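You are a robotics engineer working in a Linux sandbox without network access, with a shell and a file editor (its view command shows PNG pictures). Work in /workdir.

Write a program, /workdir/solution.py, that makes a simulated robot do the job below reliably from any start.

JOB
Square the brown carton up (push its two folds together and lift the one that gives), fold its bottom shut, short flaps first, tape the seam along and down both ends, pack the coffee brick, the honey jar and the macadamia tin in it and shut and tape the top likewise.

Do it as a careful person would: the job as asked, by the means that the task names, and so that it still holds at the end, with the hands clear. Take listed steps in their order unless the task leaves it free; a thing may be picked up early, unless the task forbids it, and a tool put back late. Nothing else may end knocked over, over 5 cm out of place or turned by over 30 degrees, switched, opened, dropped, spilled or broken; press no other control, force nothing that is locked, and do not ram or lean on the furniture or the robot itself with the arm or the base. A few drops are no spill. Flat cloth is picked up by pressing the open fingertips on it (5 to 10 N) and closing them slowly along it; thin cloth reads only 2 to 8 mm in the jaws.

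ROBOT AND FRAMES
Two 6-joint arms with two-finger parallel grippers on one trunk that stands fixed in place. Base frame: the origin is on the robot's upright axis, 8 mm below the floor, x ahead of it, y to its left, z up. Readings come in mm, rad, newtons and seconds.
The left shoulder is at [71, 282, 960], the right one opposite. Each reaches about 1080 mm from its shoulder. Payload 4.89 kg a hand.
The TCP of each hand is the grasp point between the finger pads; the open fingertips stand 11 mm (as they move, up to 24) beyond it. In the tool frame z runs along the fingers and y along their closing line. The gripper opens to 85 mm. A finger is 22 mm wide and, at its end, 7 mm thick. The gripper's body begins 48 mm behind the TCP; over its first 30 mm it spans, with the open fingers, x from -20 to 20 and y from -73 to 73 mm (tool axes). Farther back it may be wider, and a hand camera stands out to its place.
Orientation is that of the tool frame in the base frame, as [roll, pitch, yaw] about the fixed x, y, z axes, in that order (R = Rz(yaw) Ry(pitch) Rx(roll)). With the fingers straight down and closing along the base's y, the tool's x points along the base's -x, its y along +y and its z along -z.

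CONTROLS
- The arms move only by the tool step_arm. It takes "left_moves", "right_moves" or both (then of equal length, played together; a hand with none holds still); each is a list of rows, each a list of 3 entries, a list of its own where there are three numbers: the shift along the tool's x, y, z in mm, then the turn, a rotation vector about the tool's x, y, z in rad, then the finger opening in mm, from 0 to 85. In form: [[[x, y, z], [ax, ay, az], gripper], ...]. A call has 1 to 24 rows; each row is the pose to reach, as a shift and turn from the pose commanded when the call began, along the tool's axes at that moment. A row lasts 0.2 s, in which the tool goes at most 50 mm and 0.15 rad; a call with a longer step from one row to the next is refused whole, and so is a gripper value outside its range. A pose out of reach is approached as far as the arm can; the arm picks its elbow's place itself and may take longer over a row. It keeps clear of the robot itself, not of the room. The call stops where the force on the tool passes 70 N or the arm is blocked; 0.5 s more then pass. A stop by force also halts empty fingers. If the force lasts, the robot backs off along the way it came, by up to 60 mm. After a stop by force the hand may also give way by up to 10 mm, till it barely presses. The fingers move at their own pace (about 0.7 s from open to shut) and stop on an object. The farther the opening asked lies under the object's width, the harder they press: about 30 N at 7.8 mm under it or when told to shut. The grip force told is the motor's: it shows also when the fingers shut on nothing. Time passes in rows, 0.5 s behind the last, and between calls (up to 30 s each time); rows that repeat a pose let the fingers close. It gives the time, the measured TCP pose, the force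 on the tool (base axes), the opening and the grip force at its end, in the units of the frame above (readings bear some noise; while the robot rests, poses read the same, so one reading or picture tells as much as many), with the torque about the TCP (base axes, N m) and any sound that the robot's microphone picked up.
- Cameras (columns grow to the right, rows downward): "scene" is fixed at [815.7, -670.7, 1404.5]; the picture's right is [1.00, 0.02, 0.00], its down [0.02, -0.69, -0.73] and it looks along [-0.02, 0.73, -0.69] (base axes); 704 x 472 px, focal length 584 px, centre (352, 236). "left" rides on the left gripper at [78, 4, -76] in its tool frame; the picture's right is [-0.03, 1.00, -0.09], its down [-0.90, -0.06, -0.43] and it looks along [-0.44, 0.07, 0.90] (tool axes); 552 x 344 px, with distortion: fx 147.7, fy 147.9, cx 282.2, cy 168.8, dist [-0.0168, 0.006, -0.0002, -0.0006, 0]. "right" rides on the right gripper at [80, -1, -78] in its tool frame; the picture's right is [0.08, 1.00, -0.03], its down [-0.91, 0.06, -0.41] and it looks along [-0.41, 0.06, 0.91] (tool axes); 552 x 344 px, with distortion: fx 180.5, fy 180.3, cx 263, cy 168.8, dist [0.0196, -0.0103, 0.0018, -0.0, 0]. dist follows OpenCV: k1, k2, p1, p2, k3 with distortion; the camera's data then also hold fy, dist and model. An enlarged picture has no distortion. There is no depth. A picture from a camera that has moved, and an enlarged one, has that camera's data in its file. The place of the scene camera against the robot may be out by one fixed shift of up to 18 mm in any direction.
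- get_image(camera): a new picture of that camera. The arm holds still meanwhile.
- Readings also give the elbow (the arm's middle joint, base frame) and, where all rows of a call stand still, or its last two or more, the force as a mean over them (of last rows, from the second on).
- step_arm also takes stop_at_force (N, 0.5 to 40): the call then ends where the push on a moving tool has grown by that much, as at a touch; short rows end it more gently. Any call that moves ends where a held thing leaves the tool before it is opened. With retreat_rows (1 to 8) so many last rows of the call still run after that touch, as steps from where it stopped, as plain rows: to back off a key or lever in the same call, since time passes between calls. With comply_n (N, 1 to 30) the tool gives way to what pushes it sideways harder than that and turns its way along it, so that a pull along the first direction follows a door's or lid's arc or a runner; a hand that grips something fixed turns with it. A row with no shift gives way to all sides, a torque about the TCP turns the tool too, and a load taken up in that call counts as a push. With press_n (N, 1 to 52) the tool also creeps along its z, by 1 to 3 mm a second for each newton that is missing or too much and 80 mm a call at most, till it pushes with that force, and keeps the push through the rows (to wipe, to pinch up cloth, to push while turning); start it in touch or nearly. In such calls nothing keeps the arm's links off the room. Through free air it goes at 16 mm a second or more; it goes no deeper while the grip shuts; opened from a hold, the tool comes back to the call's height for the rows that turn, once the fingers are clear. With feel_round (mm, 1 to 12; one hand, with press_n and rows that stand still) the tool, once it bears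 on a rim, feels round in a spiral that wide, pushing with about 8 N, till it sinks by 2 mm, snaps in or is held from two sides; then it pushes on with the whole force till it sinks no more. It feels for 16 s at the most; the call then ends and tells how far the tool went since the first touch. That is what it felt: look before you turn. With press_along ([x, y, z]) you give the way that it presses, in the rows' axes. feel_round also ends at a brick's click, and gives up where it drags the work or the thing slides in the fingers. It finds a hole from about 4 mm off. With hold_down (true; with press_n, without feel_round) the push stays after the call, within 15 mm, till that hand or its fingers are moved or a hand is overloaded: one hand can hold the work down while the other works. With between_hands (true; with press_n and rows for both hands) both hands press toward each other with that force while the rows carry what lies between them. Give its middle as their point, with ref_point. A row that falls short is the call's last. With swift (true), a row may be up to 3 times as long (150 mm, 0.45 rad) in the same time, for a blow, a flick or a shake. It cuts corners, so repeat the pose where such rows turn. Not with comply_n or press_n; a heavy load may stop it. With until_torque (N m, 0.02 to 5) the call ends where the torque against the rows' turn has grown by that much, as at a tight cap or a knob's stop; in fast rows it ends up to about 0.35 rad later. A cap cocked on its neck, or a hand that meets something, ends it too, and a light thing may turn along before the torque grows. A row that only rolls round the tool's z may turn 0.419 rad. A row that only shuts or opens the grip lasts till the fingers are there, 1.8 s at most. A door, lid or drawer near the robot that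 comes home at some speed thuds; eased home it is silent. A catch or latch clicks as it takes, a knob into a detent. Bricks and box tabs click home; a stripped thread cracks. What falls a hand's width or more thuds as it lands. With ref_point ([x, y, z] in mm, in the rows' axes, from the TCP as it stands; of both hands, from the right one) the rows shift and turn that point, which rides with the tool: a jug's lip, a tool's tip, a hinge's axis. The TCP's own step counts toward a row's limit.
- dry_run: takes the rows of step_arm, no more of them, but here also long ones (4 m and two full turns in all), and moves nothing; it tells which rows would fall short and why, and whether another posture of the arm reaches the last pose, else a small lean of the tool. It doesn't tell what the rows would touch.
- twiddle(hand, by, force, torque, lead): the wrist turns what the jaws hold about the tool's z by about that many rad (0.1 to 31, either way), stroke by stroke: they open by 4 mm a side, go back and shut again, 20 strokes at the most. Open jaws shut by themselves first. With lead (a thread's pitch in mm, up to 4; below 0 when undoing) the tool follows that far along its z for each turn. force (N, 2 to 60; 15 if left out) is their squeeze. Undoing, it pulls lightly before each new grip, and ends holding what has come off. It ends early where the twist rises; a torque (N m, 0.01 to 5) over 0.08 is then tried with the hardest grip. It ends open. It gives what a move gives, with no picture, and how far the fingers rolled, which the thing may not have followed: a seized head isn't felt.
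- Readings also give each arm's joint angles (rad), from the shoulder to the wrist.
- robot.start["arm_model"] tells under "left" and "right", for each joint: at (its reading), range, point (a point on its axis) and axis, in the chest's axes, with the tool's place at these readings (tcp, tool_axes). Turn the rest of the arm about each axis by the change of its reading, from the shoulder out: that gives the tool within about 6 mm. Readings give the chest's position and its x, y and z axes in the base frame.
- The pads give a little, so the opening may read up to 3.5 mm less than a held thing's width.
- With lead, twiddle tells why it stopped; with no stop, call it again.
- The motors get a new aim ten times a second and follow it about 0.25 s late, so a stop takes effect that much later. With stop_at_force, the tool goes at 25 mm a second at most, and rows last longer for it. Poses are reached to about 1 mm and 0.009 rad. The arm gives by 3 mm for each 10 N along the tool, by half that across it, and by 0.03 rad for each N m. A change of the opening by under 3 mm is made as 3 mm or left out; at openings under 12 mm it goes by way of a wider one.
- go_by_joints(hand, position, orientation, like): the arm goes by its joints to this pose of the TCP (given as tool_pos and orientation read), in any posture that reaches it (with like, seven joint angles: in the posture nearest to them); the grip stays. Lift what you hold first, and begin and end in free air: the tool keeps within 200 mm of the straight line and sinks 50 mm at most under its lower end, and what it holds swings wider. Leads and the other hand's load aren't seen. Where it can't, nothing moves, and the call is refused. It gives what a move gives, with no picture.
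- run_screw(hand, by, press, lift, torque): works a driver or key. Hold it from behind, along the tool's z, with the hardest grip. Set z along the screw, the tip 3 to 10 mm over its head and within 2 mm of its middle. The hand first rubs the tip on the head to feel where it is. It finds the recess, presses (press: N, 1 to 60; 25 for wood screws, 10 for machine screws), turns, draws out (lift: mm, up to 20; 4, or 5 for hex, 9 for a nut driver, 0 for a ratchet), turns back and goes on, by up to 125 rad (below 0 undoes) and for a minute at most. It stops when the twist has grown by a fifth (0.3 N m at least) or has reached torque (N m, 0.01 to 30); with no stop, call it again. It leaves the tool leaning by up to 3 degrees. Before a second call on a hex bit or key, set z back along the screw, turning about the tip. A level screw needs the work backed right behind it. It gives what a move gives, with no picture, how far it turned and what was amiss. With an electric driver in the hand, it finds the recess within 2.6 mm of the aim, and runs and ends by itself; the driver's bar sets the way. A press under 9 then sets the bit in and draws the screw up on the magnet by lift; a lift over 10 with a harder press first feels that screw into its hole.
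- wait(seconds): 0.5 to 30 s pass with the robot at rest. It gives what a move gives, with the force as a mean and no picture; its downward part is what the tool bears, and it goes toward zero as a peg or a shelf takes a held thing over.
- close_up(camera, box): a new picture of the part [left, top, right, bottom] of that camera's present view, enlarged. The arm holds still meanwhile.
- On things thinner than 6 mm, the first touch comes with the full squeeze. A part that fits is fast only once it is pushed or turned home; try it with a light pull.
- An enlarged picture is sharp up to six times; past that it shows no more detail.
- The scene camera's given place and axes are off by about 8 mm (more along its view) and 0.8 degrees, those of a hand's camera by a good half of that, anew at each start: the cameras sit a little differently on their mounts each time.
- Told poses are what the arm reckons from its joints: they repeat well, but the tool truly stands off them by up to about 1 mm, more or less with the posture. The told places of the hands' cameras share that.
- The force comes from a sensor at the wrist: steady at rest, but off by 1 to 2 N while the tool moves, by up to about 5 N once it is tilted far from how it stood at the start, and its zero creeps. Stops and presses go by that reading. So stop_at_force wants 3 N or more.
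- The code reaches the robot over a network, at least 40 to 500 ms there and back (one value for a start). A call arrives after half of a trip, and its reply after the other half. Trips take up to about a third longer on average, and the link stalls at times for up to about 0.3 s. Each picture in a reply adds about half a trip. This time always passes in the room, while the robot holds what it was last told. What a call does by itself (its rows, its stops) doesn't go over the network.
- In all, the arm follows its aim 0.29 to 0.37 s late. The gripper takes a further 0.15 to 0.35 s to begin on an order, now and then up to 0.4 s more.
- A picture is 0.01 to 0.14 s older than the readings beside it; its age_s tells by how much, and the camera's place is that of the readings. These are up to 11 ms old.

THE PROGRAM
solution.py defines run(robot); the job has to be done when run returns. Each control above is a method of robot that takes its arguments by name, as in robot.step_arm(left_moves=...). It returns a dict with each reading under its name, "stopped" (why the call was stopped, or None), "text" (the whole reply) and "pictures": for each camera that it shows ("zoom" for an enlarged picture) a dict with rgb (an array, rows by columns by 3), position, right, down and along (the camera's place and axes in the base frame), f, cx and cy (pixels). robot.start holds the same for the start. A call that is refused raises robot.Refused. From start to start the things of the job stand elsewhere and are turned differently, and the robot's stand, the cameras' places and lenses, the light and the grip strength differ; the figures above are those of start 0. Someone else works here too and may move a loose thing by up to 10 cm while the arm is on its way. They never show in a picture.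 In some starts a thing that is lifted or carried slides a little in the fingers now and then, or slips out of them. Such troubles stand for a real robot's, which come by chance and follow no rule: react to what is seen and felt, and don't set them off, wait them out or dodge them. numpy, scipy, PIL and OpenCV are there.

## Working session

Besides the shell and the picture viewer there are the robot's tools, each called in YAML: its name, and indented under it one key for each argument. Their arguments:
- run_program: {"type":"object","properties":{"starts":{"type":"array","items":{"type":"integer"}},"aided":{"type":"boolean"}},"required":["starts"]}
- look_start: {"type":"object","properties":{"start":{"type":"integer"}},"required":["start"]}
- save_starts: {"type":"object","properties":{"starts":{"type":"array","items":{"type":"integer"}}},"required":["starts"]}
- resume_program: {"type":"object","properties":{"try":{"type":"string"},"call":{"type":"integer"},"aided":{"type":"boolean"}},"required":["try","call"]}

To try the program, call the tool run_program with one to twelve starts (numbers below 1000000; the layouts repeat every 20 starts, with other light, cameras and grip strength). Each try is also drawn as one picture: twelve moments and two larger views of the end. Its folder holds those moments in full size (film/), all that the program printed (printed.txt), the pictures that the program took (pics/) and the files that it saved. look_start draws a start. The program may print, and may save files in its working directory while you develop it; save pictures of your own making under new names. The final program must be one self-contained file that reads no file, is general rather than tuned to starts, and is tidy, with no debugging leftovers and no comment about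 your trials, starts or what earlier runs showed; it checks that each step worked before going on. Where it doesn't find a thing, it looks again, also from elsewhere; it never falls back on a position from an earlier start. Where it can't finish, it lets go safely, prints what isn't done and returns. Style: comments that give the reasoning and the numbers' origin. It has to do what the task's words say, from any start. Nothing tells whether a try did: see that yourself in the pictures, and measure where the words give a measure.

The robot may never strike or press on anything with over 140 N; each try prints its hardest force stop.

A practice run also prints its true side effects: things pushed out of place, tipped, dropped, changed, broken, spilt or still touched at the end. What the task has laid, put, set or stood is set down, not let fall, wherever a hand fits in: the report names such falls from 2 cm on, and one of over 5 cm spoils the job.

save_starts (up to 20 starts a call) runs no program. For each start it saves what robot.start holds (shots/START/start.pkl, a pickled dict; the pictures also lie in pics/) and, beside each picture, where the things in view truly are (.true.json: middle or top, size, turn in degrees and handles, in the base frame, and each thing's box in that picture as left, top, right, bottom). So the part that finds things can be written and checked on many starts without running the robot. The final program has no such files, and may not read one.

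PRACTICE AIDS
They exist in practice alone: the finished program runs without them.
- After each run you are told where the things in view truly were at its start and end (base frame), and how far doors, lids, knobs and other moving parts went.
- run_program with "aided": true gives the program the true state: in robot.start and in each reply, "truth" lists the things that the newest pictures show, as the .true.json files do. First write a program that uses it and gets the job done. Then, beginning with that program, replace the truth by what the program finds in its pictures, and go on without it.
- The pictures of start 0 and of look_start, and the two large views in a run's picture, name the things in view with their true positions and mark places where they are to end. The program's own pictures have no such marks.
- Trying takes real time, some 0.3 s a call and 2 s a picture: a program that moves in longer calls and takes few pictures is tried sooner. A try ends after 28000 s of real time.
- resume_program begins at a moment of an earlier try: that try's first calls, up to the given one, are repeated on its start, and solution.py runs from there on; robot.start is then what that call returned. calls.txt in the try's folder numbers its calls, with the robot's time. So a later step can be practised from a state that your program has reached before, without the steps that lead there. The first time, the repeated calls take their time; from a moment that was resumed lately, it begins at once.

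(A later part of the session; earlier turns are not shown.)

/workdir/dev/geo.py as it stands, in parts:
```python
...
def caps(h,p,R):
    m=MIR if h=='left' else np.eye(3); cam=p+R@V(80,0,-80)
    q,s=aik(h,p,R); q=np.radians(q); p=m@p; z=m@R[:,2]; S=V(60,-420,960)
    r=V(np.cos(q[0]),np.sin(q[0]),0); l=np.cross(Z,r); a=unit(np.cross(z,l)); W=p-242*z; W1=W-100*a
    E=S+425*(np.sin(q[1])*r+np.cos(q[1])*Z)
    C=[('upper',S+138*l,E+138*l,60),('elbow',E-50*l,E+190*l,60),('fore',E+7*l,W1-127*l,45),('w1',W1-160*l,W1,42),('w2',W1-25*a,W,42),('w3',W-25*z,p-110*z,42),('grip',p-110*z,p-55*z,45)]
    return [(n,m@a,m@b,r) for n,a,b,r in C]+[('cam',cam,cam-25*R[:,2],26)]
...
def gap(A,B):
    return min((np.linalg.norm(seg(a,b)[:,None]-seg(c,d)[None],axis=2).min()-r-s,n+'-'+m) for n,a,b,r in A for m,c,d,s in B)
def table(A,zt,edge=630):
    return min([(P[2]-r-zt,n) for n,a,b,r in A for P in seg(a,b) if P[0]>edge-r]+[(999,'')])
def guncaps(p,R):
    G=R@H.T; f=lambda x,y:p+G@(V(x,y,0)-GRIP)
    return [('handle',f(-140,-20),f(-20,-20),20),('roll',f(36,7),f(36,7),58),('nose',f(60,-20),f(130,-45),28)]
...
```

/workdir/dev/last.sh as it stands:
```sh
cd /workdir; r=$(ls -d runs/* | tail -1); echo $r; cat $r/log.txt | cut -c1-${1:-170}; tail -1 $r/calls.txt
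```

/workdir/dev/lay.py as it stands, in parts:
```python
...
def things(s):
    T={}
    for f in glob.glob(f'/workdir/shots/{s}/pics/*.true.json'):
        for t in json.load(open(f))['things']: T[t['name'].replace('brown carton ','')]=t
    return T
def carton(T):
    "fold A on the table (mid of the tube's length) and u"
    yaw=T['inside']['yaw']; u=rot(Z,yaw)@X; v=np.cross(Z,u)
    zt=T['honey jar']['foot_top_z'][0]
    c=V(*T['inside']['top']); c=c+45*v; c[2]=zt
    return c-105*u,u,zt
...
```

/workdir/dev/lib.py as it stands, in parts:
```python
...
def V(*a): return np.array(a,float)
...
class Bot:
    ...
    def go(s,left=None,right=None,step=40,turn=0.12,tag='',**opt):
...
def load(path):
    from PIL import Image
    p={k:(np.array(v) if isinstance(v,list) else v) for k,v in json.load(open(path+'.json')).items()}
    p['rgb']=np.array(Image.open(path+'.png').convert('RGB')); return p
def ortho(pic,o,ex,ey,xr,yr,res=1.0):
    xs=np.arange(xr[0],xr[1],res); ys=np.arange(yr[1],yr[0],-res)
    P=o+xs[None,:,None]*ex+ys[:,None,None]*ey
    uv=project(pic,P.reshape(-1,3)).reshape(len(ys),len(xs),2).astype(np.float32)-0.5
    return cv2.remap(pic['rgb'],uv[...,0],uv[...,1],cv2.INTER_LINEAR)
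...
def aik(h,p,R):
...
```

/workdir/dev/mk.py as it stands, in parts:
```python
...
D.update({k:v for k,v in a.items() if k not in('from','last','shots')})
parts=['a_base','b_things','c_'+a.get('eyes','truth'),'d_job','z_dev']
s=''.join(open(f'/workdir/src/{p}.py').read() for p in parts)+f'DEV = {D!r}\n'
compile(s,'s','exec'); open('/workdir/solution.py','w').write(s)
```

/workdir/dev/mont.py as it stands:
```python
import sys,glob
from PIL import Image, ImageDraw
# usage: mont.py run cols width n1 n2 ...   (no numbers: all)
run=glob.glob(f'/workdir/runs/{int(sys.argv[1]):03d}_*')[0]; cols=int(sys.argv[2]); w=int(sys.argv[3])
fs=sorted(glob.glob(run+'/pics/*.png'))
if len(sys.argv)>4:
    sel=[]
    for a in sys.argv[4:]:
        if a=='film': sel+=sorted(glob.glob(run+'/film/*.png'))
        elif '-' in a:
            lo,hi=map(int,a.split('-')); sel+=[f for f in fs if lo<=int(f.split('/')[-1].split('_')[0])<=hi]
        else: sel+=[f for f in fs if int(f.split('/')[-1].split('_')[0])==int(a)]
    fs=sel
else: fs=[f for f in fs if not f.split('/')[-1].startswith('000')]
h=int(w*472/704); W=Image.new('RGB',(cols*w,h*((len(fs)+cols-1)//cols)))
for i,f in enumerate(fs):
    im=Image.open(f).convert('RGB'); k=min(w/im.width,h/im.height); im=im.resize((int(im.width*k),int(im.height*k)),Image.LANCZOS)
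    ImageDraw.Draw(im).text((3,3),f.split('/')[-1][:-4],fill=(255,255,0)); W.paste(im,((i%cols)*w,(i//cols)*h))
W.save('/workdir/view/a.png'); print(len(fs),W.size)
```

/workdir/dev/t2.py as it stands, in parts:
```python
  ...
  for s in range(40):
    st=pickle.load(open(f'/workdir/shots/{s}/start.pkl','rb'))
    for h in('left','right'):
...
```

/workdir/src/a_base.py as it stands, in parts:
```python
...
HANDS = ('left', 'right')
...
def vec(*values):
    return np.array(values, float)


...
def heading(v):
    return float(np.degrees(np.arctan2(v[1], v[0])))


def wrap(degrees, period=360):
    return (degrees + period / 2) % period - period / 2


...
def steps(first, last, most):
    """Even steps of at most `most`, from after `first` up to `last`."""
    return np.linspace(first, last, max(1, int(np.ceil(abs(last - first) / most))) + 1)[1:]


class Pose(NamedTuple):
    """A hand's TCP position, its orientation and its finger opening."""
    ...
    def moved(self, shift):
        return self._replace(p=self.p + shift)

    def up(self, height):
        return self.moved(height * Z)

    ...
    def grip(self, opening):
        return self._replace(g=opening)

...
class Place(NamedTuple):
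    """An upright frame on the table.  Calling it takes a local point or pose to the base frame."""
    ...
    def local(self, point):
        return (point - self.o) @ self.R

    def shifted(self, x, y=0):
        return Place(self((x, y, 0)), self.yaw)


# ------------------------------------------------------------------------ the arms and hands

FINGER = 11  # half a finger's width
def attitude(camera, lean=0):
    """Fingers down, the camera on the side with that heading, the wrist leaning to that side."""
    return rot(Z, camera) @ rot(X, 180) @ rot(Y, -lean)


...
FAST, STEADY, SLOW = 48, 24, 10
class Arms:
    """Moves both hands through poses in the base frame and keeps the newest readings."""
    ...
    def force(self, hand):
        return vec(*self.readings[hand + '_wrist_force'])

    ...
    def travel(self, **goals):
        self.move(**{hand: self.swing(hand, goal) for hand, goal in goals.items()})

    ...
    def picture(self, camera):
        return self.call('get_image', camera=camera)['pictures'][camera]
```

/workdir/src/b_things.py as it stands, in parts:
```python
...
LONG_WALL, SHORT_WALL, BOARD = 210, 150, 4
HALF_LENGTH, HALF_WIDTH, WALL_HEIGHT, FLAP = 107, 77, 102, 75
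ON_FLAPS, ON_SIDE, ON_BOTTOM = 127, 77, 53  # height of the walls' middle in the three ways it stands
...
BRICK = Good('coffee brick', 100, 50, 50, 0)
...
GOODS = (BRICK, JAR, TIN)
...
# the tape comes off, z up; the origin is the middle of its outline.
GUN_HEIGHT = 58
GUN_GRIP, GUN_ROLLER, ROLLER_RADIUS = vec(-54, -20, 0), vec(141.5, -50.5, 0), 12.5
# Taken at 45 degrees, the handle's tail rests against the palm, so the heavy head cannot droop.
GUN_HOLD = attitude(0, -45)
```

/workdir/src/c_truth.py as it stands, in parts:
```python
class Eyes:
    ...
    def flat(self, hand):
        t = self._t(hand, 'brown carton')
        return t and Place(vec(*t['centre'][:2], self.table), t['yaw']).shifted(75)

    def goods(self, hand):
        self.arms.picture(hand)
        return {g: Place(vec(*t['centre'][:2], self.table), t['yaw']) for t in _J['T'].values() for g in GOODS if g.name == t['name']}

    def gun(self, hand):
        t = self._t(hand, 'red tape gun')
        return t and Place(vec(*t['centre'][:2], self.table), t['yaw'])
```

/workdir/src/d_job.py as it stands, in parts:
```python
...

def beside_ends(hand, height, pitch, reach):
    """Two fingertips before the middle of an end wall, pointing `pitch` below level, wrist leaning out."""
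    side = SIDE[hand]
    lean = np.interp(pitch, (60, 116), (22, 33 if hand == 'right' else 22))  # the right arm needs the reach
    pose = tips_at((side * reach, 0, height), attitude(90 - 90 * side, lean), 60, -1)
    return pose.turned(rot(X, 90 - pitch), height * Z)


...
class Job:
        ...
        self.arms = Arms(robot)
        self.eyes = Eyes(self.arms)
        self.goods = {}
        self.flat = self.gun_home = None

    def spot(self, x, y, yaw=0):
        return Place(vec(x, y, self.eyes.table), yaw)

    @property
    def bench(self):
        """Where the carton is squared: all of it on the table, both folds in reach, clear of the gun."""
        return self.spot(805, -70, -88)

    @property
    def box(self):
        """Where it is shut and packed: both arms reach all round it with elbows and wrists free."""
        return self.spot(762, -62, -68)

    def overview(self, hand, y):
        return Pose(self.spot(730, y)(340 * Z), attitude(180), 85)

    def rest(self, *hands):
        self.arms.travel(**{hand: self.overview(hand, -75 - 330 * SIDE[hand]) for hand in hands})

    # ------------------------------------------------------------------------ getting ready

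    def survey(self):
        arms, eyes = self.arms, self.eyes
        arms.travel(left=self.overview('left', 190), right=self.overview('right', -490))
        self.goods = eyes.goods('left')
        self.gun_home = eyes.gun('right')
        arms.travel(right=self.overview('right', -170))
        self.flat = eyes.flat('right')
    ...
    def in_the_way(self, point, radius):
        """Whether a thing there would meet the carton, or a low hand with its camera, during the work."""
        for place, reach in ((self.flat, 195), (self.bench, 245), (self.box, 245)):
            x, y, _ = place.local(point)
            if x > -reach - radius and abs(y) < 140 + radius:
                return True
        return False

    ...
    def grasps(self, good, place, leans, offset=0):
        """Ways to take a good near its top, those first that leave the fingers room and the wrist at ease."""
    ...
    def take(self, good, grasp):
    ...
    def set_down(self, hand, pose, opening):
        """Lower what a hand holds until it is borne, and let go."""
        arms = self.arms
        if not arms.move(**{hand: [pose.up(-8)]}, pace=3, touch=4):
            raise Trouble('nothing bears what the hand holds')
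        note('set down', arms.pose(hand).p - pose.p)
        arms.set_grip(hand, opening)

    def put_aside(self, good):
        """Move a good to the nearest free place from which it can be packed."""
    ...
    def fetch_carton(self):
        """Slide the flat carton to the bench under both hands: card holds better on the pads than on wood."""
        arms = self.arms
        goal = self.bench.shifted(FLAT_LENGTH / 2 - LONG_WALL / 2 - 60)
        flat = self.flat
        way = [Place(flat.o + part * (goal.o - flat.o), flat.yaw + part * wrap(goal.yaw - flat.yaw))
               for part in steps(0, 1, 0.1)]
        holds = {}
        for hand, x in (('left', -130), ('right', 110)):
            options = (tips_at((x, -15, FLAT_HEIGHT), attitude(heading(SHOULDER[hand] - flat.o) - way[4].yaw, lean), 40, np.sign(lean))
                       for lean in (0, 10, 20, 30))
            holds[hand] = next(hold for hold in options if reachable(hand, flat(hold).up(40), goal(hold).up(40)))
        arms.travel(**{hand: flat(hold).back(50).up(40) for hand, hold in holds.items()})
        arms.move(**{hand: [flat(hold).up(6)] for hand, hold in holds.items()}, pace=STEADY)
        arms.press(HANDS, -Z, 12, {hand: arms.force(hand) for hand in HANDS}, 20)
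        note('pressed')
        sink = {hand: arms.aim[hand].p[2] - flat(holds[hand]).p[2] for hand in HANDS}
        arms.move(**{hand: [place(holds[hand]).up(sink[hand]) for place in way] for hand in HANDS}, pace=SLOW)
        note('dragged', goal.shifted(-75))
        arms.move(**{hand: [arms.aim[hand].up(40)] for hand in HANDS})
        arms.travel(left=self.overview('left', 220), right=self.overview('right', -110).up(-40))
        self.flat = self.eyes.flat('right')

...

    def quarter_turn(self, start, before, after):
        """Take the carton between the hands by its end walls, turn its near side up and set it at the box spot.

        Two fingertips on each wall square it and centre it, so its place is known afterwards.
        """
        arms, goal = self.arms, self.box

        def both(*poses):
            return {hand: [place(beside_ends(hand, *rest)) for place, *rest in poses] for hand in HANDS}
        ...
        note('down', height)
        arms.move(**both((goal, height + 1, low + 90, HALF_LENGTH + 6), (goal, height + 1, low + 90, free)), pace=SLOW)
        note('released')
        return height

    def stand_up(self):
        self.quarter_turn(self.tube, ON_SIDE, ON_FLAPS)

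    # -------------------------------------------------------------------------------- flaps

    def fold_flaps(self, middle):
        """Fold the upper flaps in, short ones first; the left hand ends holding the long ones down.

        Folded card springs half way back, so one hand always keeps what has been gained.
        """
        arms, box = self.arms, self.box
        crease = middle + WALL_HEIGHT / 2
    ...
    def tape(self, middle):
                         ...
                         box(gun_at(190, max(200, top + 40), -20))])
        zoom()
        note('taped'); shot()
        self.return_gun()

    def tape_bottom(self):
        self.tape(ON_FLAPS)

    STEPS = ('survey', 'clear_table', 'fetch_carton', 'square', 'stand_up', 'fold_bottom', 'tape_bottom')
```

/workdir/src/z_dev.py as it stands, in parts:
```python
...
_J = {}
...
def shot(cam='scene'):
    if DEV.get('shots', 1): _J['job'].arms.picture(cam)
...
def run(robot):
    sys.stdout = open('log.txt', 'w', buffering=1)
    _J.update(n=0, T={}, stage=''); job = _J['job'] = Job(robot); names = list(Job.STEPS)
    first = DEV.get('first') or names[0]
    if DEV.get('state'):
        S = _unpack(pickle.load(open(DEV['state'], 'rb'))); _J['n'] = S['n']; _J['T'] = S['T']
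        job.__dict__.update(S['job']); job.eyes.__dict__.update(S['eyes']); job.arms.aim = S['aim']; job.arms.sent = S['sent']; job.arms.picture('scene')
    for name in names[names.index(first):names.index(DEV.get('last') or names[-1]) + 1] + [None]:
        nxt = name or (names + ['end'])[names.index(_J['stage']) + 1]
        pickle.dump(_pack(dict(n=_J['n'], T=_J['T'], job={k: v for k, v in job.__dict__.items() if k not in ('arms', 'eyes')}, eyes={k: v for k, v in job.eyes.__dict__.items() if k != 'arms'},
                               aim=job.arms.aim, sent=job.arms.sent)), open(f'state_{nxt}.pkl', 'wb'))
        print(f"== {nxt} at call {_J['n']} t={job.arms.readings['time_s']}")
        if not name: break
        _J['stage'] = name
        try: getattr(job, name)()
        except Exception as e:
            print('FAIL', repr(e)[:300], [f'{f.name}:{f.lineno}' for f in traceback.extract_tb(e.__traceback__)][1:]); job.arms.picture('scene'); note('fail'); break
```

resume_program:
  try: "039_start11"
  call: 73
  aided: true

```text
start 11: the program ran to its end; ended at 168 s after 6 calls; force stops 0; side effects: farm carton right is still touched; farm carton left is still touched; farm carton left bottom is still touched; picture: runs/043_start11/film.png
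truly, at the start (base frame, mm): brown carton middle [839.0, -120.0, 734.0], turned -87.0 degrees; coffee brick middle [837.0, 145.0, 757.0], turned 69.0 degrees; brown carton inside top [794.0, -122.0, 811.0], turned -87.0 degrees; honey jar middle [736.0, 98.0, 765.0], turned -69.0 degrees; macadamia tin middle [984.0, 182.0, 761.0], turned 29.0 degrees; brown carton back bottom flap middle [758.0, -274.0, 743.0], turned to 0.0 degrees (shut 90.0, open 0.0); brown carton right bottom flap middle [764.0, -304.0, 737.0], turned to -0.0 degrees (shut 90.0, open 0.0); brown carton back wall middle [847.0, -270.0, 743.0], turned to 178.0 degrees (shut 90.0, open 0.0); brown carton front bottom flap middle [750.0, -125.0, 734.0], turned to 0.0 degrees (shut 90.0, open 0.0); brown carton right wall middle [848.0, -300.0, 737.0], turned to 2.0 degrees (shut 90.0, open 0.0); brown carton left bottom flap middle [753.0, -94.0, 740.0], turned to 0.0 degrees (shut 90.0, open 0.0); brown carton left wall middle [837.0, -90.0, 740.0], turned to 2.0 degrees (shut 90.0, open 0.0); brown carton right top flap middle [933.0, -295.0, 737.0], turned to -0.0 degrees (shut 90.0, open 0.0); brown carton back top flap middle [936.0, -265.0, 743.0], turned to 0.0 degrees (shut 90.0, open 0.0)
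truly, at the end (base frame, mm): brown carton middle [691.0, -91.0, 883.0], turned -69.0 degrees; coffee brick middle [791.0, 239.0, 757.0], turned -13.0 degrees; brown carton inside top [762.0, -63.0, 929.0], turned -69.0 degrees; honey jar middle [811.0, 340.0, 765.0], turned -67.0 degrees; macadamia tin middle [984.0, 182.0, 761.0], turned 29.0 degrees; brown carton left wall middle [724.0, 38.0, 883.0], turned to 91.2 degrees (shut 90.0, open 0.0); brown carton right wall middle [801.0, -162.0, 886.0], turned to 91.2 degrees (shut 90.0, open 0.0); brown carton left bottom flap middle [724.0, 36.0, 968.0], turned to 3.1 degrees (shut 90.0, open 0.0); brown carton right bottom flap middle [799.0, -160.0, 971.0], turned to 1.4 degrees (shut 90.0, open 0.0); brown carton right top flap middle [802.0, -162.0, 801.0], turned to -0.0 degrees (shut 90.0, open 0.0); brown carton left top flap middle [726.0, 37.0, 798.0], turned to 0.0 degrees (shut 90.0, open 0.0); brown carton back wall middle [834.0, -33.0, 885.0], turned to 88.9 degrees (shut 90.0, open 0.0); brown carton back bottom flap middle [832.0, -32.0, 974.0], turned to 0.0 degrees (shut 90.0, open 0.0); brown carton front bottom flap middle [690.0, -90.0, 972.0], turned to -0.0 degrees (shut 90.0, open 0.0); brown carton back top flap middle [835.0, -34.0, 797.0], turned to 0.0 degrees (shut 90.0, open 0.0); brown carton front top flap middle [693.0, -92.0, 794.0], turned to 0.0 degrees (shut 90.0, open 0.0)
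truly, parts that move: brown carton back bottom flap turns from 90 (shut) to 0 (open) degrees: 0 at the start, 0 to 0 on the way, 0 at the end; brown carton right bottom flap turns from 90 (shut) to 0 (open) degrees: -0 at the start, -0 to 2.4 on the way, 1.4 at the end; brown carton back wall turns from 90 (shut) to 0 (open) degrees: 178 at the start, 45 to 178 on the way, 88.9 at the end; brown carton front bottom flap turns from 90 (shut) to 0 (open) degrees: 0 at the start, 0 to 0 on the way, -0 at the end; brown carton right wall turns from 90 (shut) to 0 (open) degrees: 2 at the start, 2 to 135 on the way, 91.2 at the end; brown carton left bottom flap turns from 90 (shut) to 0 (open) degrees: 0 at the start, 0 to 3.1 on the way, 3.1 at the end; brown carton left wall turns from 90 (shut) to 0 (open) degrees: 2 at the start, 2 to 135 on the way, 91.2 at the end; brown carton right top flap turns from 90 (shut) to 0 (open) degrees: -0 at the start, -0 to -0 on the way, -0 at the end
```

```bash
cd /workdir && sh dev/last.sh 200 | sed 's/th[0-9]* b:90,90,90,90//; s/ t:[-0-9,?]*//' | tail -n +18; python3 dev/mont.py 43 4 480 200-400
```

```text
Traceback (most recent call last):
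AttributeError: '_idat' object has no attribute 'fileno'

During handling of the above exception, another exception occurred:

Traceback (most recent call last):
  File "/workdir/dev/mont.py", line 19, in <module>
    W.save('/workdir/view/a.png'); print(len(fs),W.size)
    ~~~~~~^^^^^^^^^^^^^^^^^^^^^^^
ValueError: cannot write empty image
```

View /workdir/view/a.png

```bash
cd /workdir && cat > /tmp/t.py <<'EOF'
import sys; sys.path.insert(0,'/workdir/dev')
from lay import *
rows=[]
for s in range(20):
    A,u,zt=carton(things(s)); best=None
    ims=[]
    for k in(s,s+20):
        pic=load(f'/workdir/shots/{k}/pics/000_scene'); ims.append(ortho(pic,V(0,0,zt),-Y,X,(-620,800),(520,1300),3.0))
    im=np.where(ims[0].sum(2,keepdims=True)>0,ims[0],ims[1]).copy()
    for x in(600,700,1100): cv2.line(im,(0,(1300-x)//3),(473,(1300-x)//3),(0,0,255),1)
    for y in(400,-325): cv2.line(im,((620-y)//3,0),((620-y)//3,260),(0,0,255),1)
    cv2.putText(im,str(s),(3,15),0,0.6,(255,255,0),2); rows.append(im)
cv2.imwrite('/workdir/view/a.png',np.vstack([np.hstack(rows[i:i+4]) for i in range(0,20,4)])[...,::-1])
EOF
python3 /tmp/t.py
```

```text
(no output)
```

View /workdir/view/a.png

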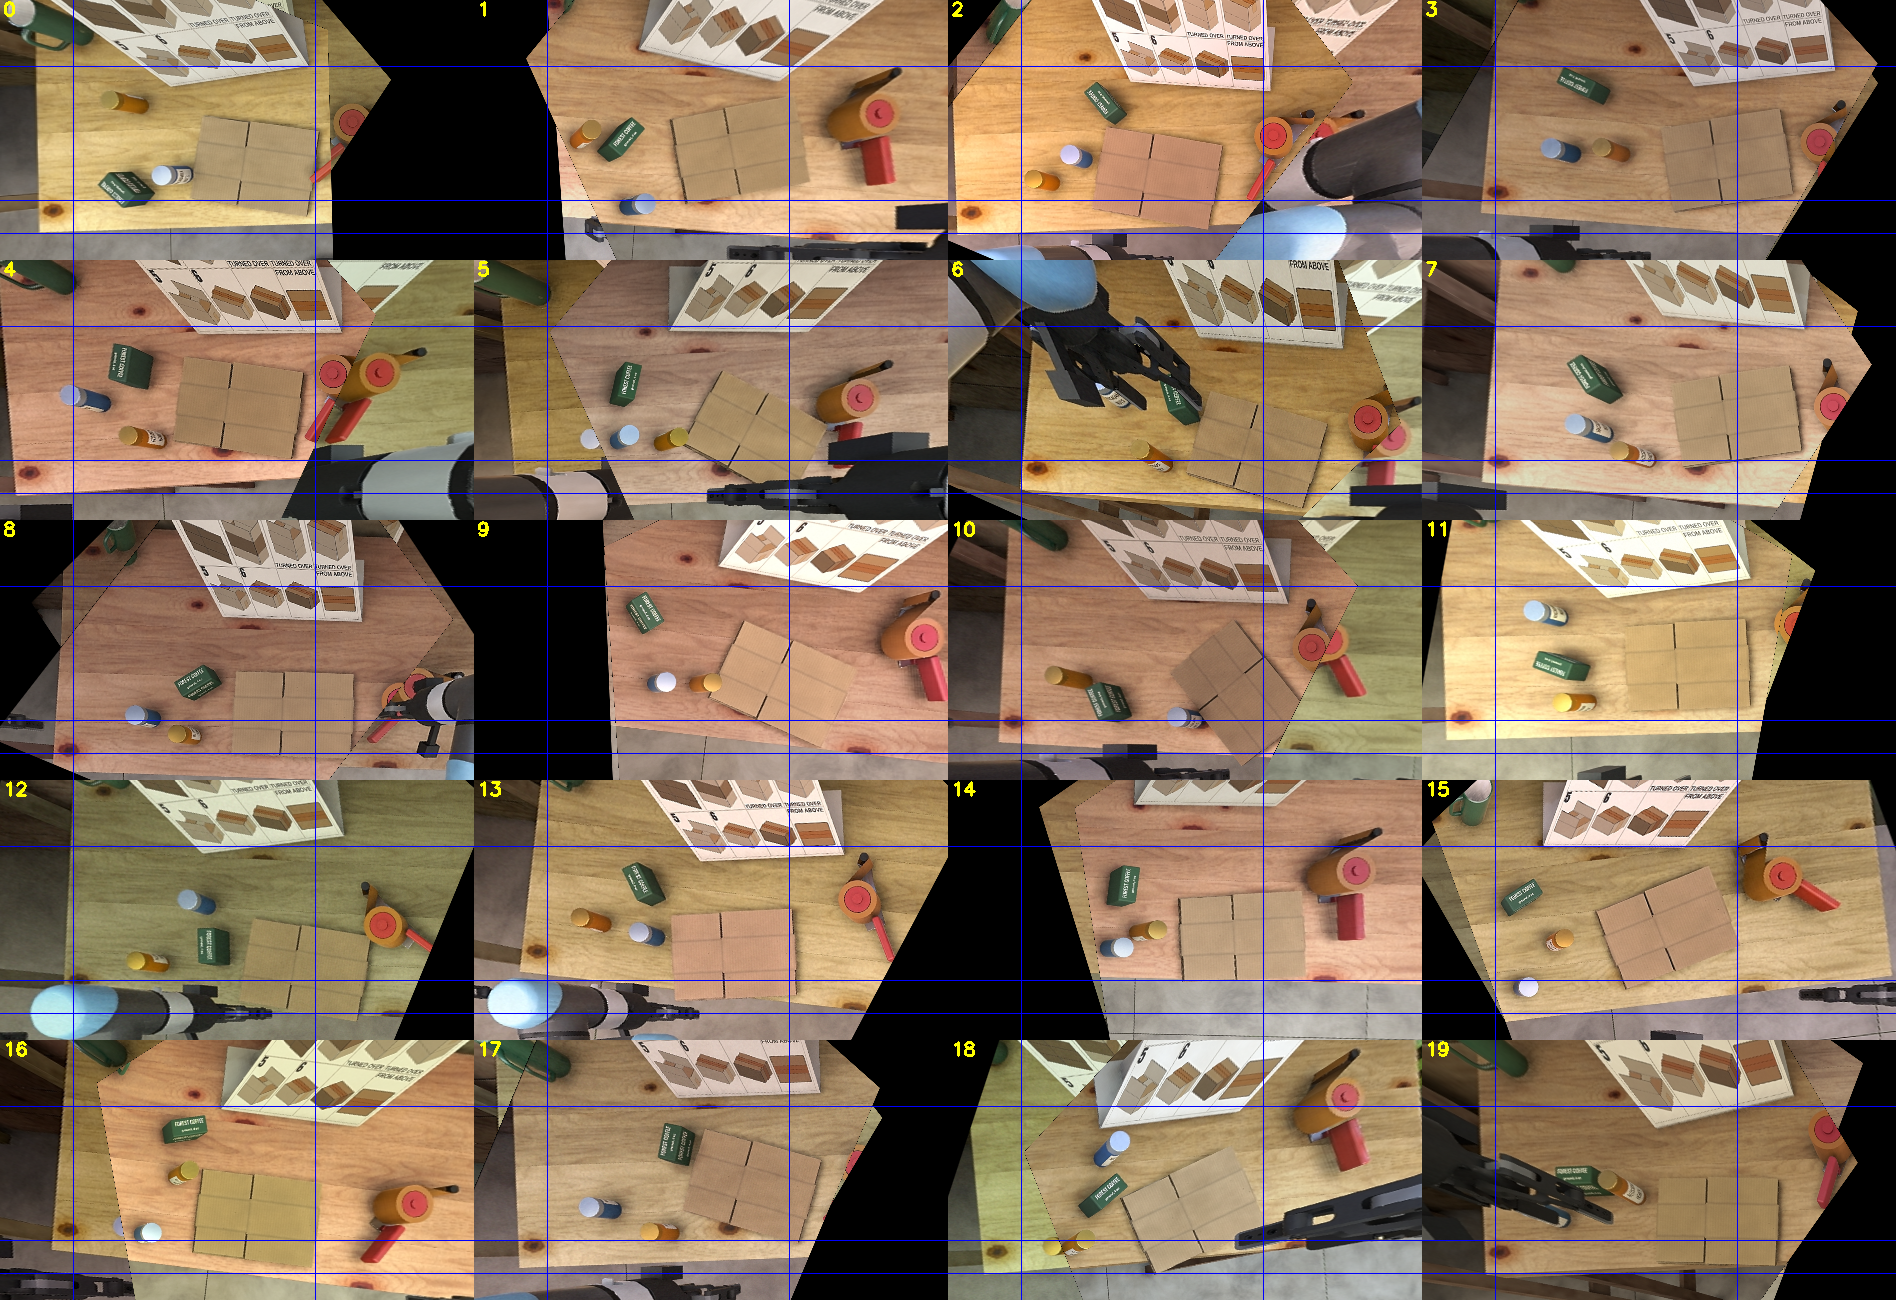

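```bash
cd /workdir && python3 - <<'EOF'
p='src/d_job.py'; s=open(p).read()
s=s.replace("""    lean = np.interp(pitch, (60, 116), (22, 33 if hand == 'right' else 22))  # the right arm needs the reach
""","").replace("attitude(90 - 90 * side, lean)","attitude(90 - 90 * side, 22)")
a=s.index("    @property\n    def bench"); b=s.index("    def overview")
s=s[:a]+'''    @property
    def bench(self):
        """Where the carton is squared: all of it on the table, both folds in reach, clear of the gun."""
        gun = self.gun_home(GUN_OUTLINE)[:, 1].max()
        return self.spot(822, max(-70, gun + 255), -90)

    @property
    def stand(self):
        """Where it is turned over and packed."""
        return self.spot(790, -60, -92)

    @property
    def box(self):
        """Where it is shut: askew, so that the gun reaches both ends with the wrist free."""
        return self.spot(798, -50, -66)

'''+s[b:]
s=s.replace("(self.bench, 245), (self.box, 245))","(self.bench, 245), (self.stand, 245), (self.box, 200))")
a=s.index("    def quarter_turn"); b=s.index("    # -------------------------------------------------------------------------------- flaps")
s=s[:a]+'''    def by_the_ends(self, *poses, pace=STEADY):
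        """Move both hands through (place, height, pitch, reach) poses beside the end walls."""
        self.arms.move(pace=pace, **{hand: [place(beside_ends(hand, *rest)) for place, *rest in poses]
                                     for hand in HANDS})

    def clasp(self, place, height, pitch):
        """Take the carton between the hands.  Two fingertips on each end wall square it and centre it."""
        arms = self.arms
        arms.travel(**{hand: place(beside_ends(hand, height + 40, pitch, FREE + 20)) for hand in HANDS})
        self.by_the_ends((place, height, pitch, FREE))
        self.by_the_ends((place, height, pitch, TIGHT), pace=5)
        note('clasped')

    def unclasp(self, place, height, pitch):
        """Lower the carton until the table bears it, and let go."""
        arms = self.arms
        self.by_the_ends((place, height + 6, pitch, TIGHT))
        zero = sum(arms.force(hand)[2] for hand in HANDS)
        for height in np.arange(height + 3, height - 12, -2):
            self.by_the_ends((place, height, pitch, TIGHT))
            if sum(arms.force(hand)[2] for hand in HANDS) - zero > 4:
                break
        self.by_the_ends((place, height + 1, pitch, TIGHT + 10), (place, height + 1, pitch, FREE), pace=SLOW)
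        note('released', height)

    def quarter_turn(self, start, before, after):
        """Turn the carton's near side up and set it on the stand."""
        goal = self.stand
        low = 24  # any flatter, and the forearms come down on the table's edge
        high = 162  # its corners swing on a radius of 149 mm
        self.clasp(start, before, low)
        self.by_the_ends(*[(start.towards(goal, part), high, low + 90 * part, TIGHT) for part in np.linspace(0, 1, 15)])
        self.unclasp(goal, after, low + 90)

    def bring_to_box(self, start, height):
        """Slide the standing carton to where it is shut."""
        self.clasp(start, height + 15, 85)
        self.by_the_ends(*[(start.towards(self.box, part), height + 16, 85, TIGHT) for part in steps(0, 1, 0.15)], pace=SLOW)
        self.by_the_ends((self.box, height + 15, 85, TIGHT), (self.box, height + 15, 85, FREE), pace=SLOW)
        note('placed')

    def stand_up(self):
        self.quarter_turn(self.tube, ON_SIDE, ON_FLAPS)
        self.bring_to_box(self.stand, ON_FLAPS)

    def turn_over(self):
        self.arms.travel(**{hand: self.box(beside_ends(hand, 270, 70, FREE + 60)) for hand in HANDS})
        self.quarter_turn(self.box, ON_FLAPS, ON_SIDE)
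        self.quarter_turn(self.stand, ON_SIDE, ON_BOTTOM)

    # ------------------------------------------------------------------------------ packing

    def pack(self):
        arms, box = self.arms, self.stand
        arms.move(**{hand: [box(beside_ends(hand, 230, 80, FREE + 40))] for hand in HANDS})
        self.rest(*HANDS)
        for good in GOODS:
            self.goods.update(self.eyes.goods('left'))
            place = self.goods[good]
            # The hand with its camera is 140 mm deep: it fits across the carton only with the camera
            # over the brick, and at an end only with the camera towards the middle.
            offset, lean = (30, 0) if good is BRICK else (0, 10)
            if not self.grasps(good, place, [lean], offset):
                self.put_aside(good)
                place = self.goods[good]
            self.take(good, self.grasps(good, place, [lean], offset)[0])
            camera = 90 + 90 * np.sign(good.slot)
            goal = box(Pose(vec(good.slot, -offset, 2 * BOARD + good.height - 14), attitude(camera, lean), good.width - 8))
            above = goal.up(185)
            held = arms.aim['left']
            arms.move(left=[held.up(20), held.up(190)])
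            arms.travel(left=above.moved(-max(0, good.slot - 25) * box.R @ X))
            arms.picture('left'); arms.picture('right')
            arms.move(left=[goal.up(110).moved(-max(0, good.slot - 50) * box.R @ X)], pace=SLOW); note('in')
            arms.move(left=[goal.up(65)], pace=SLOW); note('in')
            arms.move(left=[goal.up(6)], pace=SLOW); note('in'); shot()
            self.set_down('left', goal, good.width + 12)
            arms.move(left=[goal.up(65).grip(good.width + 12), above.moved(-max(0, good.slot - 25) * box.R @ X).grip(good.width + 12)], pace=STEADY)
            note('packed', box.local(vec(*_J['T'][good.name]['centre'])))
            del self.goods[good]
            self.rest('left')

    def fold_top(self):
        self.arms.travel(**{hand: self.stand(beside_ends(hand, 230, 85, FREE + 30)) for hand in HANDS})
        self.bring_to_box(self.stand, ON_BOTTOM)
        self.fold_flaps(ON_BOTTOM)

    def tape_top(self):
        self.tape(ON_BOTTOM)

'''+s[b:]
s=s.replace("'tape_bottom')","'tape_bottom', 'turn_over', 'pack', 'fold_top', 'tape_top')")
s=s.replace("""        way = [Place(flat.o + part * (goal.o - flat.o), flat.yaw + part * wrap(goal.yaw - flat.yaw))
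               for part in steps(0, 1, 0.1)]""","        way = [flat.towards(goal, part) for part in steps(0, 1, 0.1)]")
s=s.replace("\ndef beside_ends","\nFREE, TIGHT = HALF_LENGTH + 28, HALF_LENGTH - 4  # fingertips beside the end walls; 6 mm into each gives 14 N\n\n\ndef beside_ends")
open(p,'w').write(s)
p='src/a_base.py'; s=open(p).read()
s=s.replace("""        return Place(self((x, y, 0)), self.yaw)
""","""        return Place(self((x, y, 0)), self.yaw)

    def towards(self, other, part):
        return Place(self.o + part * (other.o - self.o), self.yaw + part * wrap(other.yaw - self.yaw))
""")
open(p,'w').write(s)
p='src/b_things.py'; s=open(p).read()
s=s.replace("GUN_HEIGHT = 58\n","GUN_HEIGHT = 58\nGUN_OUTLINE = np.array([(-153, -31, 0), (-153, -9, 0), (-2, 45, 0), (36, 62, 0), (74, 45, 0), (154, -40, 0), (150, -63, 0)])\n")
open(p,'w').write(s)
EOF
cat > dev/fake.py <<'EOF'
"offline check of reach and clearance for all rows: fake.py layouts..."
import sys; sys.path.insert(0,'/workdir/dev')
import geo,lib,lay,traceback,os,pickle
exec(''.join(open(f'/workdir/src/{p}.py').read() for p in('a_base','b_things','c_truth')))
exec(compile(open('/workdir/src/d_job.py').read(),'d_job','exec'))
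GUN={0:(895,-400,-35),2:(860,-355,-25),11:(920,-537,17),12:(840,-560,50),15:(990,-490,54),18:(1080,-560,10)}
if os.path.exists('/workdir/state/guns.pkl'): GUN.update(pickle.load(open('/workdir/state/guns.pkl','rb')))
note=shot=lambda *a:None
def move(self,left=(),right=(),pace=FAST,touch=None):
    rows=self.rows({'left':list(left),'right':list(right)},pace); self.t+=0.2*len(rows)+0.8
    f=[x for x in traceback.extract_stack() if x.filename=='d_job'][-1]; w=f'{f.name}:{f.lineno}'
    for r in rows[::-1][::2]:
        C={}
        for h in HANDS:
            q,s=lib.aik(h,r[h].p,r[h].R); C[h]=geo.caps(h,r[h].p,r[h].R); cam=r[h].p+r[h].R@vec(84,0,-92)
            rec('stretch',-s,w+h[0]); rec('roll',-abs(q[5]),w+h[0]); rec('table',geo.table(C[h][:6]+[('cam',cam,cam,20)],ZT,580)[0],w+h[0]); rec('owncam',geo.gap([('c',cam,cam,20)],C[h][2:4])[0],w+h[0])
        if self.gun: C['right']+=geo.guncaps(r['right'].p,r['right'].R)
        g=geo.gap(*C.values()); rec('gap',g[0],w+' '+g[1])
    self.aim=dict(rows[-1])
    if touch: self.aim=dict(rows[len(rows)//2])
    return bool(touch)
def rec(k,v,w): REC.setdefault(k,{}); REC[k][w]=min(REC[k].get(w,1e9),v)
def set_grip(s,h,g):
    if h=='right': s.gun=g==0
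    s.aim[h]=s.aim[h].grip(g); return 22 if s.gun and h=='right' else g+8 if g else 3.6
Arms.move=move; Arms.press=lambda *a,**k:None; Arms.call=lambda *a,**k:None; Arms.picture=lambda s,c:s.readings['pictures'][c]; Arms.set_grip=set_grip; Arms.gun=False; Arms.t=0
_pose=Arms.pose; Arms.pose=lambda s,h:s.aim[h] if hasattr(s,'aim') else _pose(s,h)
class R: pass
REC={}
for s in map(int,sys.argv[1:]):
    T=lay.things(s); A,u,ZT=lay.carton(T); R.start=pickle.load(open(f'/workdir/shots/{s}/start.pkl','rb')); _J={'T':T}
    job=Job(R); E=job.eyes; E.table=ZT; g=GUN.get(s) or (*T['red tape gun']['centre'][:2],T['red tape gun']['yaw'])
    E.flat=lambda h:Place(A+180*u,heading(u)) if stage=='survey' else job.bench.shifted(15)
    E.gun=lambda h:job.spot(*g); E.goods=lambda h:dict(job.goods) if stage!='survey' else {g:job.spot(*T[g.name]['centre'][:2],T[g.name]['yaw']) for g in GOODS}
    for stage in Job.STEPS:
        try: getattr(job,stage)()
        except Exception as e: print(s,stage,repr(e),[x.lineno for x in traceback.extract_tb(e.__traceback__)]); 
    print(s,'t',int(job.arms.t),end='; ')
print()
for k,d in REC.items(): print(k,' | '.join(f'{abs(v) if k in("stretch","roll") else v:.3g} {w}' for w,v in sorted(d.items(),key=lambda x:x[1])[:5]))
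EOF
python3 dev/fake.py 11
```

```text
11 t 621; 
stretch 0.985 put_aside:147l | 0.985 take:121l | 0.985 fetch_carton:165l | 0.983 fold_flaps:358r | 0.98 fold_flaps:359r
roll 157 set_down:129l | 157 pack:303l | 157 pack:305l | 157 pack:306l | 157 pack:307l
table 14.2 by_the_ends:234l | 15.5 by_the_ends:234r | 26.8 square:219l | 26.8 square:222l | 26.8 square:225l
owncam 3.68 tape:471r | 3.68 tape:472r | 3.68 tape:478r | 4.39 tape:461r | 4.39 tape:465r
gap 3.46 tape:466 fore-w2 | 9.07 roll:435 fore-w2 | 9.07 roll:439 fore-w2 | 9.67 tape:466 fore-w3 | 10.3 fold_flaps:366 grip-grip
```

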